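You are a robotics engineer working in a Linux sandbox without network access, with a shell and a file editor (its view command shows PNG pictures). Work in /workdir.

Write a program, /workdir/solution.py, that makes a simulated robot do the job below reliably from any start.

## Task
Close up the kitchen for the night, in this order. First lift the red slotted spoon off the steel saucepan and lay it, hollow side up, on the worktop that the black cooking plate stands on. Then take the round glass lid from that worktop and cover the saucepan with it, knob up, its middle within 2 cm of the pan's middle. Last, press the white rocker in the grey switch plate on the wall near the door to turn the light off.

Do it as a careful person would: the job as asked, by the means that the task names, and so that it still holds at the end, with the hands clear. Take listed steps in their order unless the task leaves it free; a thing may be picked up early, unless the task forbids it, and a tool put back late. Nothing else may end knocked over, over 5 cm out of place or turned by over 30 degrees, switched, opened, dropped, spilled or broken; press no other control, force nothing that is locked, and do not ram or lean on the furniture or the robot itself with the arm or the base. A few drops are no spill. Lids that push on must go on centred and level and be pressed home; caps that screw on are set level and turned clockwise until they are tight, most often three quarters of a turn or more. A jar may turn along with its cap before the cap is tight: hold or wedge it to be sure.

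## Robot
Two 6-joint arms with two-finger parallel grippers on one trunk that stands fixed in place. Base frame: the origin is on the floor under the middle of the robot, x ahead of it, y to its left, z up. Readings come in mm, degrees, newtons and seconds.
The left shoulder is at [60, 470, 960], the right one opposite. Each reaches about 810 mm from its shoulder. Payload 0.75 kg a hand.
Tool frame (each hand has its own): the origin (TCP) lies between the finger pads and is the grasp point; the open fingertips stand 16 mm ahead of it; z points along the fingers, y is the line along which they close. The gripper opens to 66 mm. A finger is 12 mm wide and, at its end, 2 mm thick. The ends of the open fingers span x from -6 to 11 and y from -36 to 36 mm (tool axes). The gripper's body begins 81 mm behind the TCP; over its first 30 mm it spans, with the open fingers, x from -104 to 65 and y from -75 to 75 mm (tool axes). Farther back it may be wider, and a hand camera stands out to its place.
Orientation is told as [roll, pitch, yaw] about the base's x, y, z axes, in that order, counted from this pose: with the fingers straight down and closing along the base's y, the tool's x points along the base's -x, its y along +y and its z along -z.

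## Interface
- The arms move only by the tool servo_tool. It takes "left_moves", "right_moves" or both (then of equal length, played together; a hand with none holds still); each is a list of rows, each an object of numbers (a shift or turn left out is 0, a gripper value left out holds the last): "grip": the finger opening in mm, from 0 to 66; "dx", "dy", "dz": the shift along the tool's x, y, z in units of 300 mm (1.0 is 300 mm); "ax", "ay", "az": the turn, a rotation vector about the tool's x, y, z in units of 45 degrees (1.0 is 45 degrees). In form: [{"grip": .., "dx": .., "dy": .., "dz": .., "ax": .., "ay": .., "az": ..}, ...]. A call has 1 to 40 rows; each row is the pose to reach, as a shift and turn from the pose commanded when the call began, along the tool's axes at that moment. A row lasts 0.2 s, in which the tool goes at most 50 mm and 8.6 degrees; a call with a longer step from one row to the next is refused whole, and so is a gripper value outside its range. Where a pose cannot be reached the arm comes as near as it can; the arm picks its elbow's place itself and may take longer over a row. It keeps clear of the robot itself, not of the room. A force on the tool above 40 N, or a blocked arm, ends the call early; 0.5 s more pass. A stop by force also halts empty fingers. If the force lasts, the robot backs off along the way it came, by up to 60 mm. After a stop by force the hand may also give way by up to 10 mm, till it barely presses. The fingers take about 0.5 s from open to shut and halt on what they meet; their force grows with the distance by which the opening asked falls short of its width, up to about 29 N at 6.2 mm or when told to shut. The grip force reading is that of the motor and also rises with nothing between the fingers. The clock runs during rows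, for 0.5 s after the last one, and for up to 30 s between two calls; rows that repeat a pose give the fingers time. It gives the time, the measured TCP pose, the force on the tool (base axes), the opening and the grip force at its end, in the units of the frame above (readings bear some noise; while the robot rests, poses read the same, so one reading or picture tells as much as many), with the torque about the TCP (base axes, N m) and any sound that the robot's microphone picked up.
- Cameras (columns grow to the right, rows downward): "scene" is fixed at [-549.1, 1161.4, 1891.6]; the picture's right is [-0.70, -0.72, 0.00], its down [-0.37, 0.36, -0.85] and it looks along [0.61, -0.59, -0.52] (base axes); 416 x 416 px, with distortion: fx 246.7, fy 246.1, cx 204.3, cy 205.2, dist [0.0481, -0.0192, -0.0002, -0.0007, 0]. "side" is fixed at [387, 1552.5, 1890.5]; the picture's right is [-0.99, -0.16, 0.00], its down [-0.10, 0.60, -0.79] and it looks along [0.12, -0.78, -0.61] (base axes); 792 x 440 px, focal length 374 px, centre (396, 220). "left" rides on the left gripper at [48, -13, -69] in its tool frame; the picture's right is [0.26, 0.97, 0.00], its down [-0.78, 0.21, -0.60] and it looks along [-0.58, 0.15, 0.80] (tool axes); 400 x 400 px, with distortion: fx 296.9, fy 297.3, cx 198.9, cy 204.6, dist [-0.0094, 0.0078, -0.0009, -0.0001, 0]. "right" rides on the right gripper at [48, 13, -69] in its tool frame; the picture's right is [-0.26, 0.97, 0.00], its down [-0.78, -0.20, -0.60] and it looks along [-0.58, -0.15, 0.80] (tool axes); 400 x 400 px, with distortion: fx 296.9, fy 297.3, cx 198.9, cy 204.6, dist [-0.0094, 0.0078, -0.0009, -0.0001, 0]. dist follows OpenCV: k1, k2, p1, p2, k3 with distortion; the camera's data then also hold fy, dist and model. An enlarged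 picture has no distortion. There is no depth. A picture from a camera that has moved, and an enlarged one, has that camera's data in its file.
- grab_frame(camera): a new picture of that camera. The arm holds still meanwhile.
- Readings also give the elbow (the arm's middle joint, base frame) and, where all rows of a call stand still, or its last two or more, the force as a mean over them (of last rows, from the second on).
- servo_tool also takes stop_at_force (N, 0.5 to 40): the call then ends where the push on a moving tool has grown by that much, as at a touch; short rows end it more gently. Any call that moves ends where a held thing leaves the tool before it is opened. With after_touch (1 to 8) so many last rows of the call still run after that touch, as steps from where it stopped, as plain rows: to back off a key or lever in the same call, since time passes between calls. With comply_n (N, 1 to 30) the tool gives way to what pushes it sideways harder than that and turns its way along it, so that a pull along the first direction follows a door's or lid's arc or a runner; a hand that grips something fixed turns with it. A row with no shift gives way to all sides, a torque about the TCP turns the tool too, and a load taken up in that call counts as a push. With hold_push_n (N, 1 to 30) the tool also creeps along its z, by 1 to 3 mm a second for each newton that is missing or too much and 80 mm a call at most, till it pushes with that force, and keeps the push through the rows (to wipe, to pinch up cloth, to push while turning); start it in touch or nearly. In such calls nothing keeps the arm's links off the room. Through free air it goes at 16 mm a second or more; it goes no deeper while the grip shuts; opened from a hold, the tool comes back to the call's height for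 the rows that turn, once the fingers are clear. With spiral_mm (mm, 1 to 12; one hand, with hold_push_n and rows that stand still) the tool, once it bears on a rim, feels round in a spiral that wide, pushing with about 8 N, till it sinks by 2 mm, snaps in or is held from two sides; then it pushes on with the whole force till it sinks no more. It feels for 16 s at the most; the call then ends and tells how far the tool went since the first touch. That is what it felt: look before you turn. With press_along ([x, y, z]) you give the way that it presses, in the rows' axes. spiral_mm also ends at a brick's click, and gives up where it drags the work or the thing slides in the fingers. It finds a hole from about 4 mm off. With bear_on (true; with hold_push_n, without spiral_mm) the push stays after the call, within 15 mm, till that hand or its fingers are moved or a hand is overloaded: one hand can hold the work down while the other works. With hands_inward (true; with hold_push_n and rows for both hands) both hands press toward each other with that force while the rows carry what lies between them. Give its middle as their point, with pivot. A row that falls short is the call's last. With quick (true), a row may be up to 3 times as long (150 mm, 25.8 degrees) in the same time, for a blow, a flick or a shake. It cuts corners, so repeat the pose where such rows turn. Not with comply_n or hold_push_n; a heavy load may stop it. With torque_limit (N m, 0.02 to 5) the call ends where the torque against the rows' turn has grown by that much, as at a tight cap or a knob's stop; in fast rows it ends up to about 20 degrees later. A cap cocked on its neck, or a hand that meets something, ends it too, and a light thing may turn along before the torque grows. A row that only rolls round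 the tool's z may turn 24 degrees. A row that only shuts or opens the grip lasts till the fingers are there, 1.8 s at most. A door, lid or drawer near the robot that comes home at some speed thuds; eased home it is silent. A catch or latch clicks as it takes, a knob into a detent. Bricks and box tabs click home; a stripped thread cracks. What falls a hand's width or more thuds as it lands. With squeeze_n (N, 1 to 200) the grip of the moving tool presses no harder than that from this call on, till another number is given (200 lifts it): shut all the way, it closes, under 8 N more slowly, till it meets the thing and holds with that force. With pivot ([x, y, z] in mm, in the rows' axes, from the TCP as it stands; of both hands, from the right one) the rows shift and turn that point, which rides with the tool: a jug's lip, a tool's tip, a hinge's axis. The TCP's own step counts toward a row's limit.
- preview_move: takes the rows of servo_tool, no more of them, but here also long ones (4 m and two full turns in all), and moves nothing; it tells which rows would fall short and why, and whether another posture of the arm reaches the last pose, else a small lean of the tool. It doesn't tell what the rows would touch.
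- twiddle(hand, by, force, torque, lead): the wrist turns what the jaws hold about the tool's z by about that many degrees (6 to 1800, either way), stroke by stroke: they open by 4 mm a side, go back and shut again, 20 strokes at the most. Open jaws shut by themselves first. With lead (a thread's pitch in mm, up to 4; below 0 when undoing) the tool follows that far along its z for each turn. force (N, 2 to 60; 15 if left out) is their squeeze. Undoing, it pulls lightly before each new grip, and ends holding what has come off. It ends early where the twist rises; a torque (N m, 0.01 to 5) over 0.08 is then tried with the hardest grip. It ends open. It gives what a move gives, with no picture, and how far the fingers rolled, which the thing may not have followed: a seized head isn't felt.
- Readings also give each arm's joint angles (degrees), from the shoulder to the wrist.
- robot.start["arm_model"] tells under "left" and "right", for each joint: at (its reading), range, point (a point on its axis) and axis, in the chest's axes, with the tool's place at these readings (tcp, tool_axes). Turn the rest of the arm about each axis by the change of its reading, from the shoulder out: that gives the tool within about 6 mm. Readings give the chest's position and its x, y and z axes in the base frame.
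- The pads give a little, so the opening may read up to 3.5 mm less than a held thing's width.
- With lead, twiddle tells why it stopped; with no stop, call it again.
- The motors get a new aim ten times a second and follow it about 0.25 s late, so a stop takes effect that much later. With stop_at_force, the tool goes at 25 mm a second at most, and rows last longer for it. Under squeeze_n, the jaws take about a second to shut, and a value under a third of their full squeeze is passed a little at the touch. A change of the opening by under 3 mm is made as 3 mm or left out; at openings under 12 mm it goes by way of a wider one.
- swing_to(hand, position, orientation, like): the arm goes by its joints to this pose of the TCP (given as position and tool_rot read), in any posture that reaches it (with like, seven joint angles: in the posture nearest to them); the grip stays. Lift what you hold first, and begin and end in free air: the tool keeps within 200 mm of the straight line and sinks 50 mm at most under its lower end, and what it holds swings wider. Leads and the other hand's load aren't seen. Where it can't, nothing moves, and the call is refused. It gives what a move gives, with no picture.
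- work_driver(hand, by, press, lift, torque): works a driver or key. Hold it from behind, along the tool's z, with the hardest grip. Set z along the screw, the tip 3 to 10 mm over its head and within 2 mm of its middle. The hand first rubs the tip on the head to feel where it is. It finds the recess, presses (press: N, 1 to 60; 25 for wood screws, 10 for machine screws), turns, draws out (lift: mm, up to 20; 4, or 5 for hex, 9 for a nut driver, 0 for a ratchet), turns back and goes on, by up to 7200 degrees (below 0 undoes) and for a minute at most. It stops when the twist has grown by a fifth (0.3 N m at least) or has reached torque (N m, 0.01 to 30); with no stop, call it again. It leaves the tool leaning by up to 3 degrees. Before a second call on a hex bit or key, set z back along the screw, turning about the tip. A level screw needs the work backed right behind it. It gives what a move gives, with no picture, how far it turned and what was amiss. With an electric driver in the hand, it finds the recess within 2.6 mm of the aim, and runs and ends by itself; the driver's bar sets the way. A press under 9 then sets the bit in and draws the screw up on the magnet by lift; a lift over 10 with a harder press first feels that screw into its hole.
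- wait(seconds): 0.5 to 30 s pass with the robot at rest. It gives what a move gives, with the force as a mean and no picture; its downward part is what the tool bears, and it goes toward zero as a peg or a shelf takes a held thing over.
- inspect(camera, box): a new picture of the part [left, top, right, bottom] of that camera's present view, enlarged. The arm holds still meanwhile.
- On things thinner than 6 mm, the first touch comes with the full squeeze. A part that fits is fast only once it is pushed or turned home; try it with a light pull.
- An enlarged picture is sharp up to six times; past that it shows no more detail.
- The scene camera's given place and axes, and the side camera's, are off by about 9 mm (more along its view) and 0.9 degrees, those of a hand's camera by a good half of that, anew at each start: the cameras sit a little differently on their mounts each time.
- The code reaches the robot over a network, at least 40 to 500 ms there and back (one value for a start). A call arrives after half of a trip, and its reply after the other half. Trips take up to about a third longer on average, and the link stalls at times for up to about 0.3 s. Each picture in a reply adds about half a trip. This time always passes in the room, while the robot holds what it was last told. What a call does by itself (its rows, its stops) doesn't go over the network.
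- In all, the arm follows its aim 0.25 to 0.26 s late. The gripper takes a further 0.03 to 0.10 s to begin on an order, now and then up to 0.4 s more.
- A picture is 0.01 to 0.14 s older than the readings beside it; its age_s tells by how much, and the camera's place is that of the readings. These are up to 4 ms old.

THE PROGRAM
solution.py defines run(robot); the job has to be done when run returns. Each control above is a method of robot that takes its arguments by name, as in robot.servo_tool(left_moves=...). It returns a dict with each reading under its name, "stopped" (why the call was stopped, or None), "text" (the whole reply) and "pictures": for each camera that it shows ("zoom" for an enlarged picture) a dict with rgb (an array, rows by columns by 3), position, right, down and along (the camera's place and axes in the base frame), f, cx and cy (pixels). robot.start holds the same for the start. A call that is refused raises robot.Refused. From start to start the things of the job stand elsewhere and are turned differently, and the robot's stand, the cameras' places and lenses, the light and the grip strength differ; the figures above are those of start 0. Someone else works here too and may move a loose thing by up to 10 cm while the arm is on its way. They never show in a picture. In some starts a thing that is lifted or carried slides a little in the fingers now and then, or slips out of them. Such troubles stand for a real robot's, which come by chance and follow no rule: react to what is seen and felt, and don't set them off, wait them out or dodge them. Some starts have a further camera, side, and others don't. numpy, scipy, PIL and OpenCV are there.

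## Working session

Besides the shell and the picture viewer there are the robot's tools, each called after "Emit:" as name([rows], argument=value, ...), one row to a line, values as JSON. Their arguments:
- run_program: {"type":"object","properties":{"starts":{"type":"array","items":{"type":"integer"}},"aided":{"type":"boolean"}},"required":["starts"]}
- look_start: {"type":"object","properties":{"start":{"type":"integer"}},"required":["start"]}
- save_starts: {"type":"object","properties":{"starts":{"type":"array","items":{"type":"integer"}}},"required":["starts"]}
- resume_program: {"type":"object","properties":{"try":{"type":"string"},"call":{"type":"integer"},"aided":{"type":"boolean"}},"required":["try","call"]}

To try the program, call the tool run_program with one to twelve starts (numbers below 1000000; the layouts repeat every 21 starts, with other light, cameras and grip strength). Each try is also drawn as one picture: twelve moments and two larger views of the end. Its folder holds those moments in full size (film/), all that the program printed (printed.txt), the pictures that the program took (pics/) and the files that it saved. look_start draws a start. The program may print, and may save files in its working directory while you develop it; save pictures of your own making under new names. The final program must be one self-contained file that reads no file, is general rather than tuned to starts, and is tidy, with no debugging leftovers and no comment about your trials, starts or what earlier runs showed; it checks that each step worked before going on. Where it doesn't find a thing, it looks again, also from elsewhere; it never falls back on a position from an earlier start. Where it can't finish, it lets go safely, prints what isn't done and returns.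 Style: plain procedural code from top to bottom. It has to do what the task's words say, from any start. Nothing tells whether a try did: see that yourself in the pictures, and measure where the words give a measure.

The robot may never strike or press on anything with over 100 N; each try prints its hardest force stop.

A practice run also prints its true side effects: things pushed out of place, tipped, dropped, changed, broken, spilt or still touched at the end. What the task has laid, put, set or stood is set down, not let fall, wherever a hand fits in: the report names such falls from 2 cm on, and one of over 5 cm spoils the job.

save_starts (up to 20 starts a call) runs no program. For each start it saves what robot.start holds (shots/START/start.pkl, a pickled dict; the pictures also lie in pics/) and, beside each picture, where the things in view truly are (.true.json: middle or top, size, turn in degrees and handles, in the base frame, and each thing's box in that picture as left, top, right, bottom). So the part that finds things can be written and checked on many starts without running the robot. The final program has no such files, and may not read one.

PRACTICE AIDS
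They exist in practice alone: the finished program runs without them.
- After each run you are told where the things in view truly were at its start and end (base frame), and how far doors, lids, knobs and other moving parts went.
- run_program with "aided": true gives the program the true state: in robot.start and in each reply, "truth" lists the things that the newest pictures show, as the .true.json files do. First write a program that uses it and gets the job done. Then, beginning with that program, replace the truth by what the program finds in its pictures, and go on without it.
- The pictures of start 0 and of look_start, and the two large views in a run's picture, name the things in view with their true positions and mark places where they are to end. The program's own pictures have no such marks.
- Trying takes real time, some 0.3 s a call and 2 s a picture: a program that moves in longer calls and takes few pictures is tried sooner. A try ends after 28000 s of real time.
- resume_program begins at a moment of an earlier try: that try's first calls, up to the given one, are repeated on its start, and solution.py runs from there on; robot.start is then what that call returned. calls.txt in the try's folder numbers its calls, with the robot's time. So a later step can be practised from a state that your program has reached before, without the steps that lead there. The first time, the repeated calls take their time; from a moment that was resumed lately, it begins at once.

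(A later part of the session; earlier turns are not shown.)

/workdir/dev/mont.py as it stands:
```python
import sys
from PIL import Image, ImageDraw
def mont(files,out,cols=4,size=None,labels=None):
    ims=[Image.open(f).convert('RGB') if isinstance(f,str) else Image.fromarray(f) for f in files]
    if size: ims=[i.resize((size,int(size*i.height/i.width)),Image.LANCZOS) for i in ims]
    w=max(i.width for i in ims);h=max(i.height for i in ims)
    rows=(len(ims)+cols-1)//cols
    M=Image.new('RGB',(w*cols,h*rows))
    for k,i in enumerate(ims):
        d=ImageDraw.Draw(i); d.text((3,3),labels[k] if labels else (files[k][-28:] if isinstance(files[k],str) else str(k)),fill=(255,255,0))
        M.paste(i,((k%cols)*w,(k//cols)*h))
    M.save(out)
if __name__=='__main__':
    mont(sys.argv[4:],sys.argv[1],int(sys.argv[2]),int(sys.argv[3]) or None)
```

View /tmp/a.png

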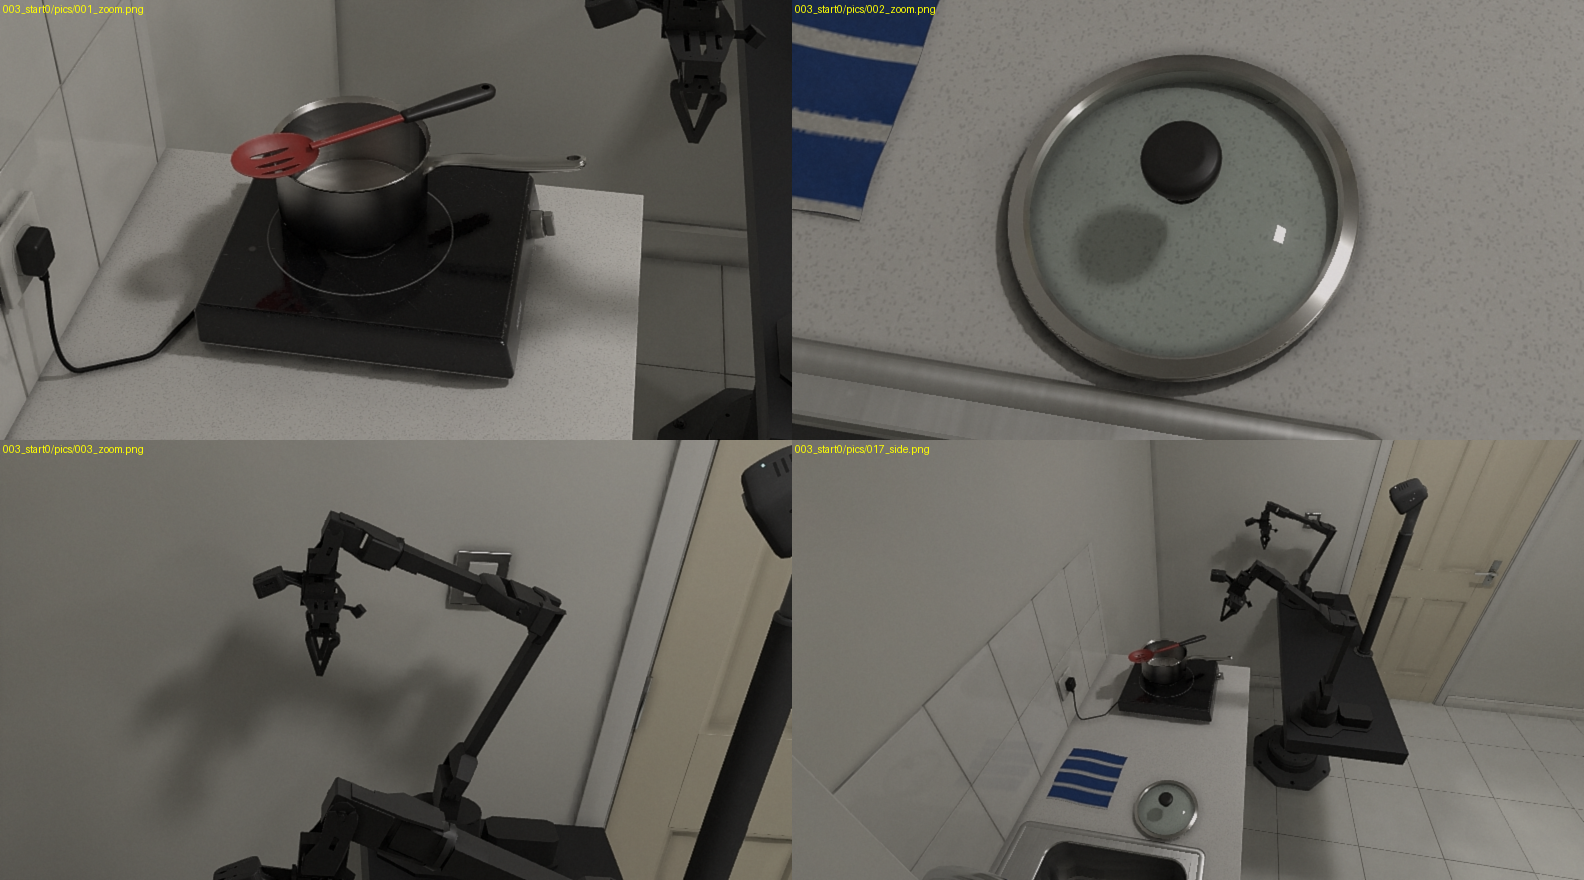

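View /tmp/b.png

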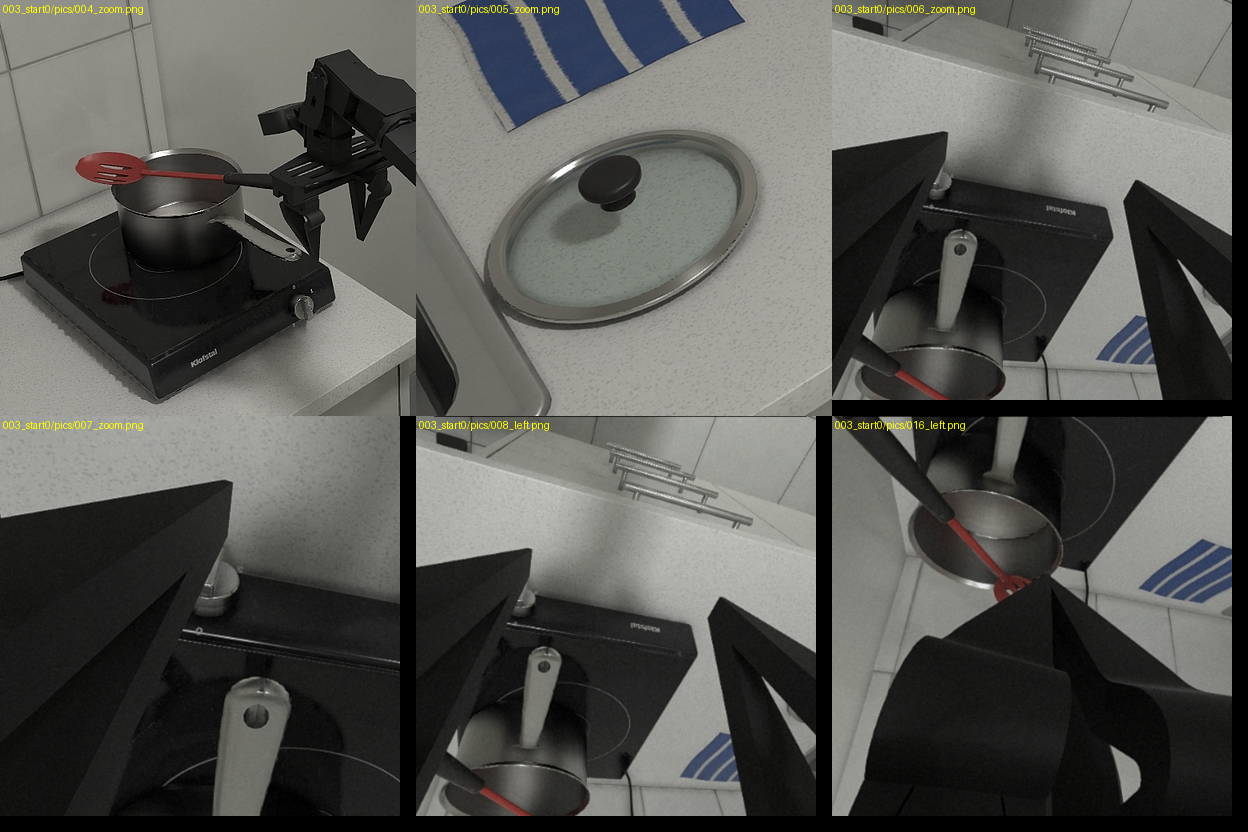

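```bash
cd /workdir; cat > dev/kin.py <<'E'
import numpy as np
from scipy.spatial.transform import Rotation
DOWN = np.diag([-1.0, 1.0, -1.0])
HAND = np.array([[0.0, 0, 1], [0, 1, 0], [-1, 0, 0]])
def turn(axis, deg):
    v = np.zeros(3); v['xyz'.index(axis)] = deg
    return Rotation.from_rotvec(v, degrees=True).as_matrix()
def rot_of(rpy): return Rotation.from_euler('xyz', rpy, degrees=True).as_matrix() @ DOWN
def rpy_of(R): return Rotation.from_matrix(R @ DOWN).as_euler('xyz', degrees=True)
def make_arm(start, side):
    m = start['arm_model'][side]; P = np.array(m['point']); at = np.array(m['at'])
    up = P[3]-P[1]; fore = P[5]-P[3]
    return dict(side=side, sign=m['axis'][0][2], shoulder=P[1]+np.array(start['chest position']),
        upper=np.linalg.norm(up), fore=np.linalg.norm(fore), hand=np.linalg.norm(np.array(m['tcp'])-P[5]),
        lean=np.degrees(np.arctan2(up[0], up[2]))-at[1], bend=np.degrees(np.arctan2(-fore[2], fore[0]))-at[1]-at[3],
        range=np.array(m['range']))
def fk(arm, q):
    s = arm['sign']; A = turn('z', s*q[0])
    elbow = arm['shoulder'] + arm['upper']*(A @ turn('y', q[1]+arm['lean']))[:, 2]
    F = A @ turn('y', q[1]+q[3]+arm['bend'])
    wrist = elbow + arm['fore']*F[:, 0]
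    R = F @ turn('x', s*q[4]) @ turn('y', q[5]) @ turn('x', s*q[6]) @ HAND
    return wrist + arm['hand']*R[:, 2], R, elbow, wrist
def wrap(a): return (a+180.0) % 360.0 - 180.0
def ik(arm, p, R, margin=3.0):
    s = arm['sign']; w = p - arm['hand']*R[:, 2] - arm['shoulder']
    d = np.linalg.norm(w); a, b = arm['upper'], arm['fore']; out = []
    if d > a+b-1: return out
    for back in (0, 1):
        az = wrap(np.degrees(np.arctan2(w[1], w[0])) + 180*back); r = np.hypot(w[0], w[1])*(1-2*back)
        lean = np.degrees(np.arctan2(r, w[2]) - np.arccos((a*a+d*d-b*b)/(2*a*d)))
        dip = np.degrees(np.arctan2(a*np.cos(np.radians(lean))-w[2], r-a*np.sin(np.radians(lean))))
        M = (turn('z', az) @ turn('y', dip)).T @ R @ HAND.T
        for f in (1, -1):
            q5 = f*np.degrees(np.arccos(np.clip(M[0, 0], -1, 1)))
            q4 = np.degrees(np.arctan2(f*M[1, 0], -f*M[2, 0])); q6 = np.degrees(np.arctan2(f*M[0, 1], f*M[0, 2]))
            q1 = lean-arm['lean']
            q = np.array([s*az, q1, 0, wrap(dip-arm['bend']-q1), s*q4, q5, s*q6])
            ok = (q >= arm['range'][:, 0]+margin) & (q <= arm['range'][:, 1]-margin); ok[2] = True
            if ok.all(): out.append(q)
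    return out
def tool_frame(az, tilt, roll):
    return turn('z', az) @ turn('y', -tilt) @ DOWN @ turn('z', roll)
E
cat > dev/t1.py <<'E'
import sys; sys.path.insert(0,'dev')
from kin import *
import pickle
np.set_printoptions(precision=1,suppress=True,linewidth=200)
st=pickle.load(open('shots/0/start.pkl','rb'))
L=make_arm(st,'left');Rr=make_arm(st,'right');print(L,Rr)
log=pickle.load(open('runs/003_start0/log.pkl','rb'))
for t,r in log:
    if 'left_position' in r:
        p,R,e,w=fk(L,r['left_joint angles']); print(p,r['left_position'],rpy_of(R),r['left_tool_rot'],ik(L,p,R,0))
print(log[-3][1].keys()); print(log[8][1])
rng=np.random.default_rng(0)
for arm in (L,Rr):
  for k in range(3):
    q=rng.uniform(arm['range'][:,0],arm['range'][:,1]); q[3]=max(q[3],20); p,R,_,_=fk(arm,q)
    m=st['arm_model'][arm['side']]; T=np.array(m['tcp']); RR=np.array(m['tool_axes']).T
    for j in range(6,-1,-1):
        M=Rotation.from_rotvec(np.array(m['axis'][j])*(q[j]-m['at'][j]),degrees=True).as_matrix(); P=np.array(m['point'][j]); T=P+M@(T-P); RR=M@RR
    print(p,T+st['chest position'],np.degrees(Rotation.from_matrix(R.T@RR).magnitude()),q,ik(arm,p,R,0))
E
python3 dev/t1.py
```

```text
{'side': 'left', 'sign': -1.0, 'shoulder': array([ 60. , 470.2, 960.1]), 'upper': np.float64(305.82390357851364), 'fore': np.float64(300.0057499448969), 'hand': np.float64(199.80362859567893), 'lean': np.float64(11.226135511725989), 'bend': np.float64(-90.01138218354255), 'range': array([[-175.,  175.],
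       [-104.,   70.],
       [   0.,    0.],
       [   2.,  178.],
       [-175.,  175.],
       [-105.,  126.],
       [-175.,  175.]])} {'side': 'right', 'sign': 1.0, 'shoulder': array([  60. , -469.8,  960.1]), 'upper': np.float64(305.894916597187), 'fore': np.float64(299.91048664559895), 'hand': np.float64(199.70500744848638), 'lean': np.float64(11.235853659156845), 'bend': np.float64(-89.98703144178826), 'range': array([[-175.,  175.],
       [-104.,   70.],
       [   0.,    0.],
       [   2.,  178.],
       [-175.,  175.],
       [-105.,  126.],
       [-175.,  175.]])}
[ 298.7  469.8 1240.8] [298.8, 469.5, 1240.4] [-0. -0.  0.] [0.0, 0.1, 0.1] [array([  0.1, -12.2,   0. ,  66.6,   0. , 125.6,   0.1])]
[ 298.9  469.8 1240.8] [298.9, 469.5, 1240.8] [0.  0.1 0. ] [0.0, 0.0, 0.1] [array([  0.1, -12.1,   0. ,  66.5,   0. , 125.7,   0.1])]
[ 298.9  469.8 1240.8] [299.3, 469.6, 1240.9] [0.  0.1 0. ] [0.0, 0.0, 0.1] [array([  0.1, -12.1,   0. ,  66.5,   0. , 125.7,   0.1])]
[ 299.   469.8 1241.2] [299.4, 469.6, 1241.1] [-0. -0.  0.] [0.0, -0.1, 0.1] [array([  0.1, -12.1,   0. ,  66.4,  -0. , 125.7,   0.1])]
[ 448.2  469.2 1244.9] [448.2, 469.1, 1245.1] [ -0.2 -28.9   0. ] [-0.2, -29.0, 0.1] [array([ 0.1, -4.6,  0. , 63.3,  0.1, 92.4,  0.1])]
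dict_keys(['stopped', 'text', 'time', 'left_position', 'left_tool_rot', 'left_ft_force', 'left_ft_torque', 'left_gripper_width', 'left_finger_force', 'left_joint angles', 'left_elbow', 'right_position', 'right_tool_rot', 'right_ft_force', 'right_ft_torque', 'right_gripper_width', 'right_finger_force', 'right_joint angles', 'right_elbow', 'chest position', 'chest axes', 'truth', 'pictures'])
{'stopped': None, 'text': 'left hand would fall short: row 1, 2 (row 1: joint 5 at its end (1 is at the shoulder); short by 9.0 mm and 0.0 degrees; no clear posture reaches the last pose from here)', 'left hand would fall short': 'row 1, 2 (row 1: joint 5 at its end (1 is at the shoulder); short by 9.0 mm and 0.0 degrees; no clear posture reaches the last pose from here)', 'truth': [{'name': 'slotted spoon', 'centre': [642.0, 442.0, 1078.0], 'size': [324.0, 66.0, 23.0], 'yaw': 40.0, 'tilt': 1, 'foot_top_z': [1064.0, 1092.0], 'handles': [[563.0, 375.0, 1073.0]]}, {'name': 'right sink unit worktop', 'top': [638.0, 678.0, 910.0], 'size': [747.0, 596.0], 'yaw': -90.0}, {'name': 'saucepan lid', 'centre': [544.0, 987.0, 939.0], 'size': [180.0, 180.0, 58.0], 'yaw': 55.0, 'tilt': 0, 'foot_top_z': [910.0, 968.0], 'handles': [[544.0, 987.0, 962.0]]}, {'name': 'saucepan', 'centre': [577.0, 456.0, 1024.0], 'size': [344.0, 178.0, 97.0], 'yaw': -180.0, 'tilt': 0, 'foot_top_z': [975.0, 1072.0], 'handles': [[468.0, 456.0, 1060.0]]}, {'name': 'light switch rocker', 'centre': [50.0, -635.0, 1243.0], 'handles': [[50.0, -635.0, 1223.0]], 'moves': 'turns', 'axis': [-1.0, 0.0, 0.0], 'pivot': [50.0, -636.0, 1243.0], 'now': 7.0, 'shut_open': [-7.0, 7.0]}, {'name': 'induction plate heat dial', 'centre': [447.0, 420.0, 947.0], 'handles': [[448.0, 420.0, 947.0]], 'moves': 'turns', 'axis': [-0.98, 0.0, 0.22], 'pivot':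 [457.0, 420.0, 944.0], 'now': 210.0, 'shut_open': [210.0, 0.0]}, {'name': 'induction plate', 'centre': [623.0, 500.0, 942.0], 'size': [290.0, 340.0, 65.0], 'yaw': -90.0, 'tilt': 0, 'foot_top_z': [910.0, 975.0]}], 'pictures': {}}
[-355.   659.9 1330.1] [-355.1  659.9 1330.2] 0.08073519171222274 [ 47.9 -57.1   0.   20.  109.6 105.8  37.3] [array([-132.1,   25.9,    0. ,   20. ,  -68.2,  102.7,   45.9]), array([-132.1,   25.9,    0. ,   20. ,  111.8, -102.7, -134.1]), array([ 47.9, -57.1,   0. ,  20. , 109.6, 105.8,  37.3])]
[ 139.8  125.5 1194.5] [ 139.7  125.5 1194.5] 0.0478600441221598 [  80.3   -9.4    0.   145.6 -174.    93.1 -163.2] [array([  80.3,   -9.4,    0. ,  145.6, -174. ,   93.1, -163.2]), array([ 80.3,  -9.4,   0. , 145.6,   6. , -93.1,  16.8])]
[  23.4  542.2 1561.8] [  23.6  542.2 1561.8] 0.06703422499797682 [  80.4  -73.4    0.    97.3  -70.1   -7.4 -165.1] [array([ -99.6,  -34. ,    0. ,   97.3, -173.1,   84.6,  124.3]), array([-99.6, -34. ,   0. ,  97.3,   6.9, -84.6, -55.7]), array([ 80.4, -73.4,   0. ,  97.3, 109.9,   7.4,  14.9]), array([  80.4,  -73.4,    0. ,   97.3,  -70.1,   -7.4, -165.1])]
[-159.6 -557.7 1035.8] [-159.6 -557.7 1035.9] 0.06718465753226184 [-131.5   12.7    0.   110.3  -40.7  125.4  168.3] [array([-131.5,   12.7,    0. ,  110.3,  -40.7,  125.4,  168.3])]
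[ 387.4  -97.8 1423.5] [ 387.4  -97.8 1423.6] 0.06210122861091353 [  64.9    9.2    0.    70.5 -127.7   61.7    8.9] [array([  64.9,    9.2,    0. ,   70.5, -127.7,   61.7,    8.9]), array([  64.9,    9.2,    0. ,   70.5,   52.3,  -61.7, -171.1]), array([-115.1,  -90.2,    0. ,   70.5,  101.4,   45.3,  -65.6]), array([-115.1,  -90.2,    0. ,   70.5,  -78.6,  -45.3,  114.4])]
[  63.6 -651.3  830.4] [  63.7 -651.3  830.4] 0.06305983195555621 [-66.4 -19.5   0.  166.4 -49.8  27.  -62.3] [array([-66.4, -19.5,   0. , 166.4, -49.8,  27. , -62.3]), array([-66.4, -19.5,   0. , 166.4, 130.2, -27. , 117.7])]
```

```bash
cd /workdir; cat > dev/util.py <<'E'
import pickle, time
LOG=[]
def keep(tag,r,**kw):
    d={k:v for k,v in r.items() if k not in('text',)}; d.update(kw); d['tag']=tag; d['text']=r['text']; LOG.append(d); return r
def dump(): pickle.dump(LOG,open('log.pkl','wb'))
def truth(r): return {t['name']:t for t in r['truth']}
CAM={'left':np.array([48.,-13,-69]),'right':np.array([48.,13,-69])}
ALONG={'left':np.array([-.58,.15,.8]),'right':np.array([-.58,-.15,.8])}
BODY=np.array([[x,y,z] for x in(-104,65) for y in(-75,75) for z in(-81,-130)]+[[0,36,16],[0,-36,16],[60,0,-60]],float)
def project(pic,P):
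    d=np.asarray(P,float)-pic['position']; z=d@pic['along']
    return np.stack([pic['cx']+pic['f']*(d@pic['right'])/z, pic['cy']+pic.get('fy',pic['f'])*(d@pic['down'])/z],-1)
def zoom_at(robot,cam,P,half):
    pic=robot.start['pictures'][cam]; u,v=project(pic,P); h=half*pic['f']/((np.array(P)-pic['position'])@pic['along'])
    H,W=pic['rgb'].shape[:2]
    return robot.inspect(camera=cam,box=[int(max(0,u-h)),int(max(0,v-h)),int(min(W,u+h)),int(min(H,v+h))])
def swing(robot,arm,q):
    p,R,_,_=fk(arm,q)
    return robot.swing_to(hand=arm['side'],position=[float(v) for v in p],orientation=[float(v) for v in rpy_of(R)],like=[float(v) for v in q])
E
cat > dev/e1.py <<'E'
def clear(arm,q,pan):
    p,R,e,w=fk(arm,q); P=np.vstack([p+BODY@R.T,w-[0,0,40],(e+w)/2-[0,0,40]])
    near=np.hypot(*(P[:,:2]-pan[:2]).T)<330
    return (P[:,2]>np.where(near,1125,1010)).all() and P[:,0].max()<800
def run(robot):
    s=robot.start; keep('start',s); T=truth(s); L=make_arm(s,'left')
    a=np.radians(T['saucepan']['yaw']); pan=np.array(T['saucepan']['centre'])-83*np.array([np.cos(a),np.sin(a),0]); pan[2]=1064
    lid=np.array(T['saucepan lid']['centre'])
    rng=np.random.default_rng(1); Q=[]
    while len(Q)<36:
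        tgt=pan-[0,0,60] if len(Q)%3 else lid
        az=np.degrees(np.arctan2(tgt[1]-470,tgt[0]-60))+rng.normal()*15
        roll=rng.choice([0,0,165,-165,80,-80])+rng.normal()*10
        R=turn('x',rng.normal()*8)@tool_frame(az,rng.uniform(0,65),roll)
        al=R@ALONG['left']
        if al[2]>-0.5: continue
        c=tgt-al*rng.uniform(250,450); p=c-R@CAM['left']
        for q in ik(L,p,R,5):
            if abs(q[4])<70 and abs(q[0])<90 and q[5]>15 and clear(L,q,pan): Q.append(q); break
    q=np.array(s['left_joint angles'])
    up=np.array([0,-12,0,66,0,90,0.])
    while Q:
        k=int(np.argmin([np.abs((x-q)*[3,3,0,3,1,1,1]).sum() for x in Q])); g=Q.pop(k)
        way=[g]
        if not all(clear(L,q+(g-q)*t,pan) for t in np.linspace(.1,1,12)):
            u=up.copy(); u[0]=(q[0]+g[0])/2; u[6]=(q[6]+g[6])/2; way=[u,g]
        try:
            for x in way: r=swing(robot,L,x)
        except robot.Refused as e:
            print('refused',e); continue
        keep('move',r,want=g)
        r=keep('wait',robot.wait(seconds=0.5))
        q=np.array(r['left_joint angles'])
        print(np.round(g,1),np.round(q-g,1),np.round(np.array(r['left_position'])-fk(L,g)[0],1),r['left_mean force'])
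        keep('pic',robot.grab_frame(camera='left'),q=q,read=r)
    swing(robot,L,np.array([0,-60,0,120,0,90,0.]))
    for cam in ('scene','side'):
        keep('zoom',zoom_at(robot,cam,pan-[0,0,60],260))
        keep('zoom',zoom_at(robot,cam,pan,190))
        keep('zoom',zoom_at(robot,cam,lid,120))
    dump()
E
cat dev/kin.py dev/util.py dev/e1.py > solution.py
```

```text
(no output)
```

Emit:
run_program(starts=[0,2,23,44], aided=true)

```text
start 0: the program ran to its end; ended at 115 s after 117 calls; force stops 0; side effects: none; picture: runs/004_start0/film.png
truly, at the start (base frame, mm): slotted spoon middle [642.0, 442.0, 1078.0], turned 40.0 degrees; right sink unit worktop top [638.0, 678.0, 910.0], turned -90.0 degrees; saucepan lid middle [544.0, 987.0, 939.0], turned 55.0 degrees; saucepan middle [577.0, 456.0, 1024.0], turned -180.0 degrees; light switch rocker middle [50.0, -635.0, 1243.0], turned to 7.0 degrees (shut -7.0, open 7.0); induction plate heat dial middle [447.0, 420.0, 947.0], turned to 210.0 degrees (shut 210.0, open 0.0); induction plate middle [623.0, 500.0, 942.0], turned -90.0 degrees
truly, at the end (base frame, mm): slotted spoon middle [642.0, 442.0, 1078.0], turned 40.0 degrees; right sink unit worktop top [638.0, 678.0, 910.0], turned -90.0 degrees; saucepan lid middle [544.0, 987.0, 939.0], turned 55.0 degrees; saucepan middle [577.0, 456.0, 1024.0], turned -180.0 degrees; light switch rocker middle [50.0, -635.0, 1243.0], turned to 7.0 degrees (shut -7.0, open 7.0); induction plate heat dial middle [447.0, 420.0, 947.0], turned to 210.0 degrees (shut 210.0, open 0.0)
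truly, parts that move: light switch rocker turns from -7 (shut) to 7 (open) degrees: 7 at the start, 7 to 7 on the way, 7 at the end; induction plate heat dial turns from 210 (shut) to 0 (open) degrees: 210 at the start, 210 to 210 on the way, 210 at the end; top sink unit drawer slides from 0 (shut) to 475 (open) mm: 0 at the start, 0 to 0 on the way, 0 at the end
6   0.9 -28.1] [16.37, 23.83, 6.51]
[-62.9  30.    0.   41.7   5.6  84.6 -90.8] [ 0.2  0.2  0.   1.  -0.2 -0.1  0.1] [ 0.3 -1.8 -8.5] [-11.63, -23.36, -12.44]
[-62.7   8.3   0.   81.4   4.4  54.5 -92.1] [-0.1  2.3  0.  -0.1  0.1  0.4 -0.1] [  0.9   3.5 -21.5] [8.48, 18.28, 5.67]
[ -54.    15.2    0.    77.2    1.8   28.6 -157.7] [-0.1  0.3  0.   0.7  0.1  0.3 -0.1] [ -1.4  -0.8 -10.6] [-8.5, -11.46, -2.98]
[ -54.5    4.2    0.    69.1   -3.9   47.  -158.3] [ 0.   2.3  0.   0.5  0.2  0.1 -0. ] [  7.    7.5 -26.6] [2.37, 2.61, -6.82]
[ -38.9    9.     0.    60.7   26.    86.5 -127.4] [-0.2  0.2  0.   0.8 -0.1 -0.2 -0.2] [-0.5  1.8 -6.3] [-14.26, -11.47, -14.23]
[-27.3   3.3   0.   57.5  10.5 101.  -87.1] [-0.1  2.   0.   0.8 -0.2 -0.2 -0.1] [  7.1   5.  -18.2] [1.98, 1.76, -7.22]
[-15.2   2.    0.   63.1   1.2  94.4 -76.6] [-0.2  2.1  0.  -0.2  0.1  0.4 -0.4] [  6.8   3.2 -14.4] [18.43, 6.13, 14.21]
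[-19.3   7.9   0.   58.3  17.9 107.1 -40.1] [ 0.2  0.2  0.   0.5 -0.5 -0.  -0.1] [ 0.4  0.  -4.1] [-16.25, -6.9, -15.06]
[-11.1  11.3   0.   57.   21.3  63.4 156.6] [-0.2  0.1  0.   0.8 -0.   0.1 -0.5] [-0.1  1.4 -7.5] [-9.13, -0.98, -3.58]
[-24.2   4.5   0.   54.9  29.4  70.  167. ] [ 0.   2.1  0.   0.7 -0.  -0.1 -0.3] [ 11.4   5.4 -22.8] [0.19, -1.36, -9.72]
[-42.   12.7   0.   56.   -3.4  51.8 156.9] [-0.   0.4  0.  -0.2  0.5  0.4 -0.2] [ 1.9 -0.  -4.3] [0.66, -0.18, 6.33]
[-45.6  13.6   0.   74.2  10.3  31.7 135.9] [ 0.   0.4  0.  -0.2  0.   0.4 -0.1] [ 1.4 -0.1 -4.4] [3.12, 2.05, 7.62]
[-50.7  25.4   0.   60.1  19.4  40.6 135.9] [ 0.1  0.3  0.   0.8 -0.2  0.1 -0.1] [ -0.1  -1.2 -10.8] [-13.66, -18.57, -8.53]
[-51.1  26.7   0.   62.4   9.8  35.1 168.7] [ 0.1  0.4  0.  -0.   0.4  0.3 -0.5] [ 0.9 -0.9 -4.4] [2.45, 2.66, 6.76]
[-18.1  -4.9   0.   82.8  41.9  50.  130.1] [-0.2  0.2  0.  -0.1 -0.3  0.6 -0. ] [-0.5  1.1 -3. ] [-1.77, 0.95, 4.87]
[ -8.5   0.9   0.   82.2  34.4  46.2 116.8] [-0.2  0.1  0.   0.7 -0.   0.4  0. ] [-1.   0.4 -7.7] [-11.08, -1.15, -3.72]
[   4.     6.4    0.    64.3  -14.    58.5 -164.7] [-0.1  0.3  0.   0.6  0.2  0.2 -0.1] [ 0.9 -0.  -8.1] [-17.58, 1.67, -14.09]
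[   9.7   11.1    0.    65.1  -26.5   58.9 -153.5] [-0.1  0.2  0.   0.   0.2 -0.  -0.1] [ 0.9  0.4 -2.4] [-0.2, 1.29, 3.99]
[  20.8    2.7    0.    70.4  -42.9   61.5 -149.1] [-0.   2.3  0.  -0.3  0.4  0.1 -0.1] [  9.8  -3.8 -18.7] [17.93, -5.65, 9.37]
[  24.     3.3    0.    80.2  -55.8   58.1 -133.2] [-0.1  1.5  0.   0.1  0.2  0.1  0. ] [  5.3  -1.9 -15. ] [11.92, -4.81, 6.46]

start 2: the program ran to its end; ended at 103 s after 115 calls; force stops 0; side effects: none; picture: runs/004_start2/film.png
truly, at the start (base frame, mm): slotted spoon middle [592.0, 418.0, 1078.0], turned 31.0 degrees; right sink unit worktop top [588.0, 678.0, 910.0], turned -90.0 degrees; saucepan lid middle [489.0, 870.0, 939.0], turned -93.0 degrees; saucepan middle [530.0, 443.0, 1024.0], turned 171.0 degrees; light switch rocker middle [0.0, -635.0, 1243.0], turned to 7.0 degrees (shut -7.0, open 7.0); induction plate heat dial middle [397.0, 420.0, 947.0], turned to 210.0 degrees (shut 210.0, open 0.0); induction plate middle [573.0, 500.0, 942.0], turned -90.0 degrees
truly, at the end (base frame, mm): slotted spoon middle [592.0, 418.0, 1078.0], turned 31.0 degrees; right sink unit worktop top [588.0, 678.0, 910.0], turned -90.0 degrees; saucepan lid middle [489.0, 870.0, 939.0], turned -93.0 degrees; saucepan middle [530.0, 443.0, 1024.0], turned 171.0 degrees; light switch rocker middle [0.0, -635.0, 1243.0], turned to 7.0 degrees (shut -7.0, open 7.0); induction plate heat dial middle [397.0, 420.0, 947.0], turned to 210.0 degrees (shut 210.0, open 0.0); induction plate middle [573.0, 500.0, 942.0], turned -90.0 degrees
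truly, parts that move: light switch rocker turns from -7 (shut) to 7 (open) degrees: 7 at the start, 7 to 7 on the way, 7 at the end; induction plate heat dial turns from 210 (shut) to 0 (open) degrees: 210 at the start, 210 to 210 on the way, 210 at the end; top sink unit drawer slides from 0 (shut) to 475 (open) mm: 0 at the start, 0 to 0 on the way, 0 at the end
0.3 -0.2] [-1.4  1.1 -2. ] [1.71, 3.55, 7.47]
[-45.8   3.1   0.   77.6   6.   89.5  -9.3] [-0.2  2.   0.   0.1 -0.1 -0.2 -0.5] [  2.8   5.6 -14.6] [12.46, 13.81, 6.44]
[-60.2  -4.8   0.   84.2   1.4  80.1 -77.6] [ 0.1  1.9  0.  -0.2  0.1  0.5 -0. ] [  2.9   3.4 -13. ] [8.41, 12.57, 8.55]
[-69.2   0.4   0.   88.1  21.8  84.5 -59.4] [ 0.2  0.1  0.   0.1 -0.4 -0.3 -0.1] [ 0.4  0.8 -1.3] [1.62, 0.2, 4.31]
[ -49.8   -4.     0.    78.1   -8.1   56.9 -148.8] [-0.   1.9  0.   0.8 -0.4  0.2  0.5] [  3.    5.6 -22.6] [2.07, 4.06, -2.84]
[ -54.5  -19.     0.    94.1    0.8   45.  -163.4] [ 0.   1.6  0.  -0.1  0.3  0.4 -0.3] [  4.9   5.1 -12. ] [8.89, 9.94, 10.82]
[ -34.6   -3.5    0.    69.5   30.8   73.7 -168. ] [-0.2  0.1  0.   0.9 -0.4 -0.2 -0.1] [-0.4  3.  -6.7] [-10.71, -6.83, -13.53]
[  -9.    -0.7    0.    60.8    5.2   70.8 -167.5] [-0.1  0.1  0.   0.8 -0.1  0.3 -0.2] [-0.4  1.5 -7.8] [-14.52, -0.66, -14.22]
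[  16.7   -1.1    0.    52.4  -31.2   83.  -145.9] [-0.2  0.9  0.   0.9  0.4 -0.4 -0.2] [  6.8  -1.6 -11.8] [-6.9, 4.26, -15.02]
[-64.6  23.8   0.   49.5  10.   96.4 -96.5] [ 0.1  0.2  0.   0.7 -0.2 -0.2 -0.2] [ 0.3 -0.5 -6.2] [-7.73, -18.14, -10.16]
[-43.5   8.4   0.   64.1   3.   59.9 159.3] [-0.2  2.2  0.   0.  -0.   0.1 -0.1] [  5.2   6.9 -22. ] [15.84, 16.03, 12.73]
[-26.9  12.8   0.   56.9  41.4  75.4 161.5] [-0.2  0.2  0.   0.9 -0.3 -0.3 -0.4] [ 0.8  2.9 -7.8] [-16.22, -8.52, -13.29]
[-25.4  -4.6   0.   66.2  32.9  69.8 162.7] [-0.1  1.7  0.   0.1 -0.   0.1 -0.2] [  8.5   5.8 -14.8] [14.95, 8.5, 15.37]
[ -9.1   8.2   0.   48.   17.8  76.8 160.5] [-0.1 -0.1  0.   1.  -0.  -0.2  0.1] [ 0.6  1.7 -6.5] [-18.07, -2.27, -19.06]
[ -2.8  17.3   0.   41.5  12.1  80.  157.8] [-0.   0.2  0.   0.8 -0.  -0.2  0.1] [ 1.5  1.2 -7.4] [-23.36, -0.39, -20.4]
[ -3.1  21.6   0.   37.4  10.7  82.5 164.9] [ 0.1  0.5  0.   0.3 -0.   0.2 -0.1] [ 1.5 -0.7 -7.5] [-24.47, -2.48, -19.45]
[-16.5  20.1   0.   41.6  33.3  82.1 151.7] [ 0.2  1.8  0.   0.4 -0.4 -0.1 -0. ] [  7.9   1.6 -19.7] [8.27, 1.46, 2.2]
[-10.1 -15.4   0.   84.3  32.5  56.9 123.8] [-0.1  1.6  0.  -0.  -0.4  0.2  0.2] [  8.1   2.5 -12.5] [13.2, 4.48, 12.07]
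[-36.1 -12.4   0.   86.4  -6.1  46.6 160. ] [ 0.2  0.1  0.  -0.2  0.4  0.6 -0.3] [ 0.5 -1.7 -2.2] [0.7, -0.36, 7.53]
[-51.2 -17.3   0.   92.8  31.8  50.9 108.9] [ 0.2  1.5  0.  -0.1 -0.6 -0.2  0.4] [  5.    5.7 -11.2] [10.82, 9.37, 8.12]
[-58.8  -1.    0.   83.4  34.6  49.7 133.4] [ 0.2  0.1  0.   0.9 -0.5  0.2 -0. ] [-0.2 -1.6 -8.8] [-6.69, -13.91, -9.71]

start 23: the program ran to its end; ended at 133 s after 115 calls; force stops 0; side effects: none; picture: runs/004_start23/film.png
truly, at the start (base frame, mm): slotted spoon middle [592.0, 418.0, 1078.0], turned 31.0 degrees; right sink unit worktop top [588.0, 678.0, 910.0], turned -90.0 degrees; saucepan lid middle [489.0, 870.0, 939.0], turned -93.0 degrees; saucepan middle [530.0, 443.0, 1024.0], turned 171.0 degrees; light switch rocker middle [0.0, -635.0, 1243.0], turned to 7.0 degrees (shut -7.0, open 7.0); induction plate heat dial middle [397.0, 420.0, 947.0], turned to 210.0 degrees (shut 210.0, open 0.0); induction plate middle [573.0, 500.0, 942.0], turned -90.0 degrees
truly, at the end (base frame, mm): slotted spoon middle [592.0, 418.0, 1078.0], turned 31.0 degrees; right sink unit worktop top [588.0, 678.0, 910.0], turned -90.0 degrees; saucepan lid middle [489.0, 870.0, 939.0], turned -93.0 degrees; saucepan middle [530.0, 443.0, 1024.0], turned 171.0 degrees; light switch rocker middle [0.0, -635.0, 1243.0], turned to 7.0 degrees (shut -7.0, open 7.0); induction plate heat dial middle [397.0, 420.0, 947.0], turned to 210.0 degrees (shut 210.0, open 0.0); induction plate middle [573.0, 500.0, 942.0], turned -90.0 degrees
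truly, parts that move: light switch rocker turns from -7 (shut) to 7 (open) degrees: 7 at the start, 7 to 7 on the way, 7 at the end; induction plate heat dial turns from 210 (shut) to 0 (open) degrees: 210 at the start, 210 to 210 on the way, 210 at the end; top sink unit drawer slides from 0 (shut) to 475 (open) mm: 0 at the start, 0 to 0 on the way, 0 at the end
 -0.3  0.1 -0.4] [-1.9  1.1 -2.7] [2.12, 3.81, 7.6]
[-45.8   3.1   0.   77.7   6.   89.5  -9.3] [-0.2  2.1  0.  -0.1 -0.1 -0.2 -0.1] [  2.8   5.6 -14.1] [11.71, 13.51, 6.05]
[-60.2  -4.8   0.   84.2   1.4  80.1 -77.6] [0.1 1.7 0.  0.1 0.1 0.2 0.1] [  3.2   2.6 -12.8] [9.16, 13.82, 9.43]
[-69.2   0.4   0.   88.1  21.8  84.5 -59.4] [ 0.3  0.1  0.  -0.1 -0.5 -0.1 -0.2] [ 0.5  0.6 -0.4] [1.62, 1.0, 4.98]
[ -49.8   -4.     0.    78.1   -8.1   56.9 -148.8] [-0.2  1.9  0.   0.9  0.1  0.3 -0.1] [  2.7   5.7 -23.3] [-1.0, 0.62, -7.84]
[ -54.6  -19.     0.    94.1    0.8   45.  -163.4] [ 0.3  1.5  0.  -0.  -0.4  0.5  0.4] [  4.5   4.7 -12.5] [8.83, 10.06, 10.87]
[ -34.6   -3.6    0.    69.6   30.8   73.7 -168. ] [-0.1 -0.   0.   1.  -0.4 -0.5 -0. ] [-0.3  2.4 -6.6] [-11.32, -7.46, -13.86]
[  -9.    -0.7    0.    60.8    5.2   70.8 -167.5] [-0.   0.2  0.   0.5 -0.2  0.5  0.2] [-0.1  1.  -7.1] [-14.87, -0.88, -14.34]
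[  16.8   -1.1    0.    52.5  -31.3   83.  -145.9] [-0.4  1.   0.   1.   0.5 -0.5 -0.3] [  8.   -1.5 -13.2] [-3.94, 3.11, -12.87]
[-64.6  23.8   0.   49.6  10.   96.3 -96.5] [ 0.1  0.3  0.   0.6 -0.3 -0.2 -0.1] [ 0.7 -0.5 -6.5] [-9.66, -21.59, -13.54]
[-43.5   8.4   0.   64.1   3.   59.8 159.3] [-0.2  2.2  0.   0.2  0.1  0.1 -0.4] [  5.4   6.7 -22.4] [14.5, 15.6, 11.77]
[-26.9  12.8   0.   56.9  41.4  75.4 161.5] [-0.2  0.2  0.   0.9 -0.3 -0.5 -0.3] [ 1.2  3.4 -7.8] [-3.81, -1.16, -1.32]
[-25.4  -4.6   0.   66.2  32.9  69.8 162.7] [-0.1  1.7  0.   0.  -0.1  0.2 -0.2] [  8.4   5.6 -14.4] [14.07, 8.84, 14.6]
[ -9.1   8.1   0.   48.   17.8  76.8 160.5] [-0.   0.1  0.   0.9 -0.2 -0.3  0.3] [ 1.2  1.7 -6.3] [-18.66, -2.06, -19.82]
[ -2.7  17.3   0.   41.5  12.1  80.  157.8] [-0.3  0.1  0.   0.9  0.2 -0.3  0.2] [ 1.4  1.7 -7.1] [-14.03, 0.22, -10.05]
[ -3.1  21.6   0.   37.4  10.7  82.5 164.9] [ 0.1  0.5  0.   0.3 -0.1  0.2 -0.1] [ 1.8 -0.8 -7.5] [-25.28, -2.11, -20.34]
[-16.5  20.    0.   41.7  33.3  82.  151.7] [ 0.1  1.9  0.   0.1 -0.2 -0.   0.1] [  7.8   2.1 -18. ] [10.78, 1.86, 4.71]
[-10.1 -15.4   0.   84.4  32.5  56.9 123.8] [-0.1  1.7  0.  -0.2 -0.2  0.4  0.3] [  7.9   2.4 -12.1] [13.13, 4.57, 12.19]
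[-36.  -12.5   0.   86.4  -6.1  46.6 160. ] [ 0.1  0.3  0.   0.   0.3  0.5 -0.3] [ 1.1 -1.  -3.6] [-1.42, -1.47, 2.11]
[-51.2 -17.3   0.   92.8  31.8  51.  108.8] [ 0.1  1.5  0.   0.  -0.2 -0.1  0.3] [  4.9   5.4 -11.7] [10.1, 8.4, 6.94]
[-58.8  -1.    0.   83.5  34.6  49.7 133.4] [ 0.1  0.3  0.   0.6 -0.2  0.5 -0.6] [-0.1 -1.4 -8.2] [-6.22, -11.31, -6.81]

start 44: the program ran to its end; ended at 138 s after 115 calls; force stops 0; side effects: none; picture: runs/004_start44/film.png
truly, at the start (base frame, mm): slotted spoon middle [592.0, 418.0, 1078.0], turned 31.0 degrees; right sink unit worktop top [588.0, 678.0, 910.0], turned -90.0 degrees; saucepan lid middle [489.0, 870.0, 939.0], turned -93.0 degrees; saucepan middle [530.0, 443.0, 1024.0], turned 171.0 degrees; light switch rocker middle [0.0, -635.0, 1243.0], turned to 7.0 degrees (shut -7.0, open 7.0); induction plate heat dial middle [397.0, 420.0, 947.0], turned to 210.0 degrees (shut 210.0, open 0.0); induction plate middle [573.0, 500.0, 942.0], turned -90.0 degrees
truly, at the end (base frame, mm): slotted spoon middle [592.0, 418.0, 1078.0], turned 31.0 degrees; right sink unit worktop top [588.0, 678.0, 910.0], turned -90.0 degrees; saucepan lid middle [489.0, 870.0, 939.0], turned -93.0 degrees; saucepan middle [530.0, 443.0, 1024.0], turned 171.0 degrees; light switch rocker middle [0.0, -635.0, 1243.0], turned to 7.0 degrees (shut -7.0, open 7.0); induction plate heat dial middle [397.0, 420.0, 947.0], turned to 210.0 degrees (shut 210.0, open 0.0); induction plate middle [573.0, 500.0, 942.0], turned -90.0 degrees
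truly, parts that move: light switch rocker turns from -7 (shut) to 7 (open) degrees: 7 at the start, 7 to 7 on the way, 7 at the end; induction plate heat dial turns from 210 (shut) to 0 (open) degrees: 210 at the start, 210 to 210 on the way, 210 at the end; top sink unit drawer slides from 0 (shut) to 475 (open) mm: 0 at the start, 0 to 0 on the way, 0 at the end
0.2] [-1.   1.2 -2.4] [-1.17, 0.01, 3.56]
[-45.8   3.1   0.   77.7   6.   89.5  -9.3] [-0.1  2.1  0.  -0.2 -0.2 -0.  -0. ] [  2.5   5.2 -14.1] [12.15, 14.05, 6.94]
[-60.2  -4.8   0.   84.2   1.4  80.1 -77.6] [ 0.1  1.9  0.  -0.2  0.1  0.4 -0. ] [  3.4   3.3 -13. ] [9.13, 13.69, 9.23]
[-69.2   0.4   0.   88.1  21.8  84.5 -59.4] [ 0.2  0.1  0.  -0.  -0.4 -0.3 -0.2] [ 0.3  0.9 -0.9] [1.54, 0.61, 4.49]
[ -49.8   -4.     0.    78.1   -8.1   56.9 -148.8] [ 0.1  2.   0.   0.8 -0.5  0.2  0.7] [  3.6   5.7 -22.8] [1.59, 3.47, -3.73]
[ -54.6  -19.     0.    94.1    0.8   45.1 -163.4] [-0.1  1.5  0.   0.   0.6  0.2 -0.4] [  4.1   5.2 -12.5] [8.89, 9.97, 10.83]
[ -34.6   -3.5    0.    69.5   30.8   73.7 -167.9] [-0.2  0.2  0.   0.6 -0.4  0.1 -0.1] [-0.3  2.5 -6.7] [-11.57, -7.43, -14.96]
[  -8.9   -0.7    0.    60.7    5.1   70.8 -167.5] [-0.3  0.2  0.   0.8  0.2  0.3 -0.2] [ 0.   1.4 -7.8] [-15.05, -1.25, -14.69]
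[  16.8   -1.     0.    52.4  -31.3   83.  -145.9] [-0.4  0.8  0.   0.7  0.6 -0.1 -0.7] [  6.4  -1.1 -11.3] [-6.89, 4.19, -15.25]
[-64.7  23.8   0.   49.5  10.   96.4 -96.5] [ 0.2  0.2  0.   0.8 -0.3 -0.3 -0.2] [ 0.1 -0.3 -6.2] [-7.53, -17.62, -9.78]
[-43.5   8.4   0.   64.1   3.   59.9 159.3] [-0.2  2.4  0.  -0.2  0.2  0.6 -0.3] [  5.1   6.8 -22.5] [15.03, 15.68, 12.23]
[-26.9  12.8   0.   56.9  41.4  75.4 161.6] [-0.2  0.4  0.   0.3 -0.5  0.3 -0.1] [ 0.2  3.  -7.3] [-15.41, -7.58, -12.09]
[-25.3  -4.6   0.   66.1  32.9  69.8 162.7] [-0.4  1.8  0.  -0.   0.3  0.4 -0.4] [  8.2   5.1 -14. ] [14.25, 8.18, 14.84]
[ -9.    8.2   0.   48.   17.8  76.8 160.5] [-0.2  0.2  0.   0.6  0.  -0.   0.2] [ 1.8  2.2 -6.5] [-18.58, -2.32, -19.62]
[ -2.7  17.3   0.   41.4  12.1  80.  157.9] [-0.1  0.3  0.   0.6 -0.2 -0.   0.1] [ 1.7  1.2 -7.4] [-8.26, 0.66, -5.42]
[ -3.1  21.6   0.   37.3  10.7  82.5 164.9] [ 0.1  0.4  0.   0.8  0.1 -0.1 -0.2] [ 1.6 -0.8 -7.8] [-25.48, -2.07, -20.46]
[-16.5  20.1   0.   41.6  33.3  82.1 151.7] [ 0.2  1.7  0.  -0.1 -0.5  0.2  0.2] [  6.9   1.6 -16.4] [19.46, 4.87, 14.51]
[-10.1 -15.4   0.   84.3  32.4  56.9 123.9] [-0.3  1.6  0.   0.1  0.1  0.3 -0.2] [  7.5   2.7 -12.5] [13.12, 4.11, 12.32]
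[-36.  -12.4   0.   86.3  -6.1  46.7 160. ] [ 0.   0.1  0.   0.2  0.3  0.1 -0.3] [ 0.3 -0.5 -2.6] [2.01, 0.79, 8.71]
[-51.2 -17.3   0.   92.7  31.7  51.  108.9] [ 0.1  1.6  0.  -0.  -0.  -0.1  0.1] [  5.5   5.5 -11.5] [10.17, 9.31, 7.64]
[-58.8  -1.    0.   83.4  34.6  49.8 133.4] [ 0.2  0.1  0.   1.  -0.2  0.1 -0.2] [ 0.  -1.9 -9.4] [-7.79, -13.01, -8.21]
```

```bash
cd /workdir; P=runs/004_start2/pics; ls $P/*.png | wc -l; python3 dev/mont.py /tmp/a.png 5 330 $(ls $P/*left.png | sed -n 2,21p); python3 dev/mont.py /tmp/b.png 3 0 $(ls $P/*zoom.png | head -3) $(ls runs/004_start23/pics/*zoom.png | head -3) $(ls runs/004_start44/pics/*zoom.png | head -3)
```

```text
46
```

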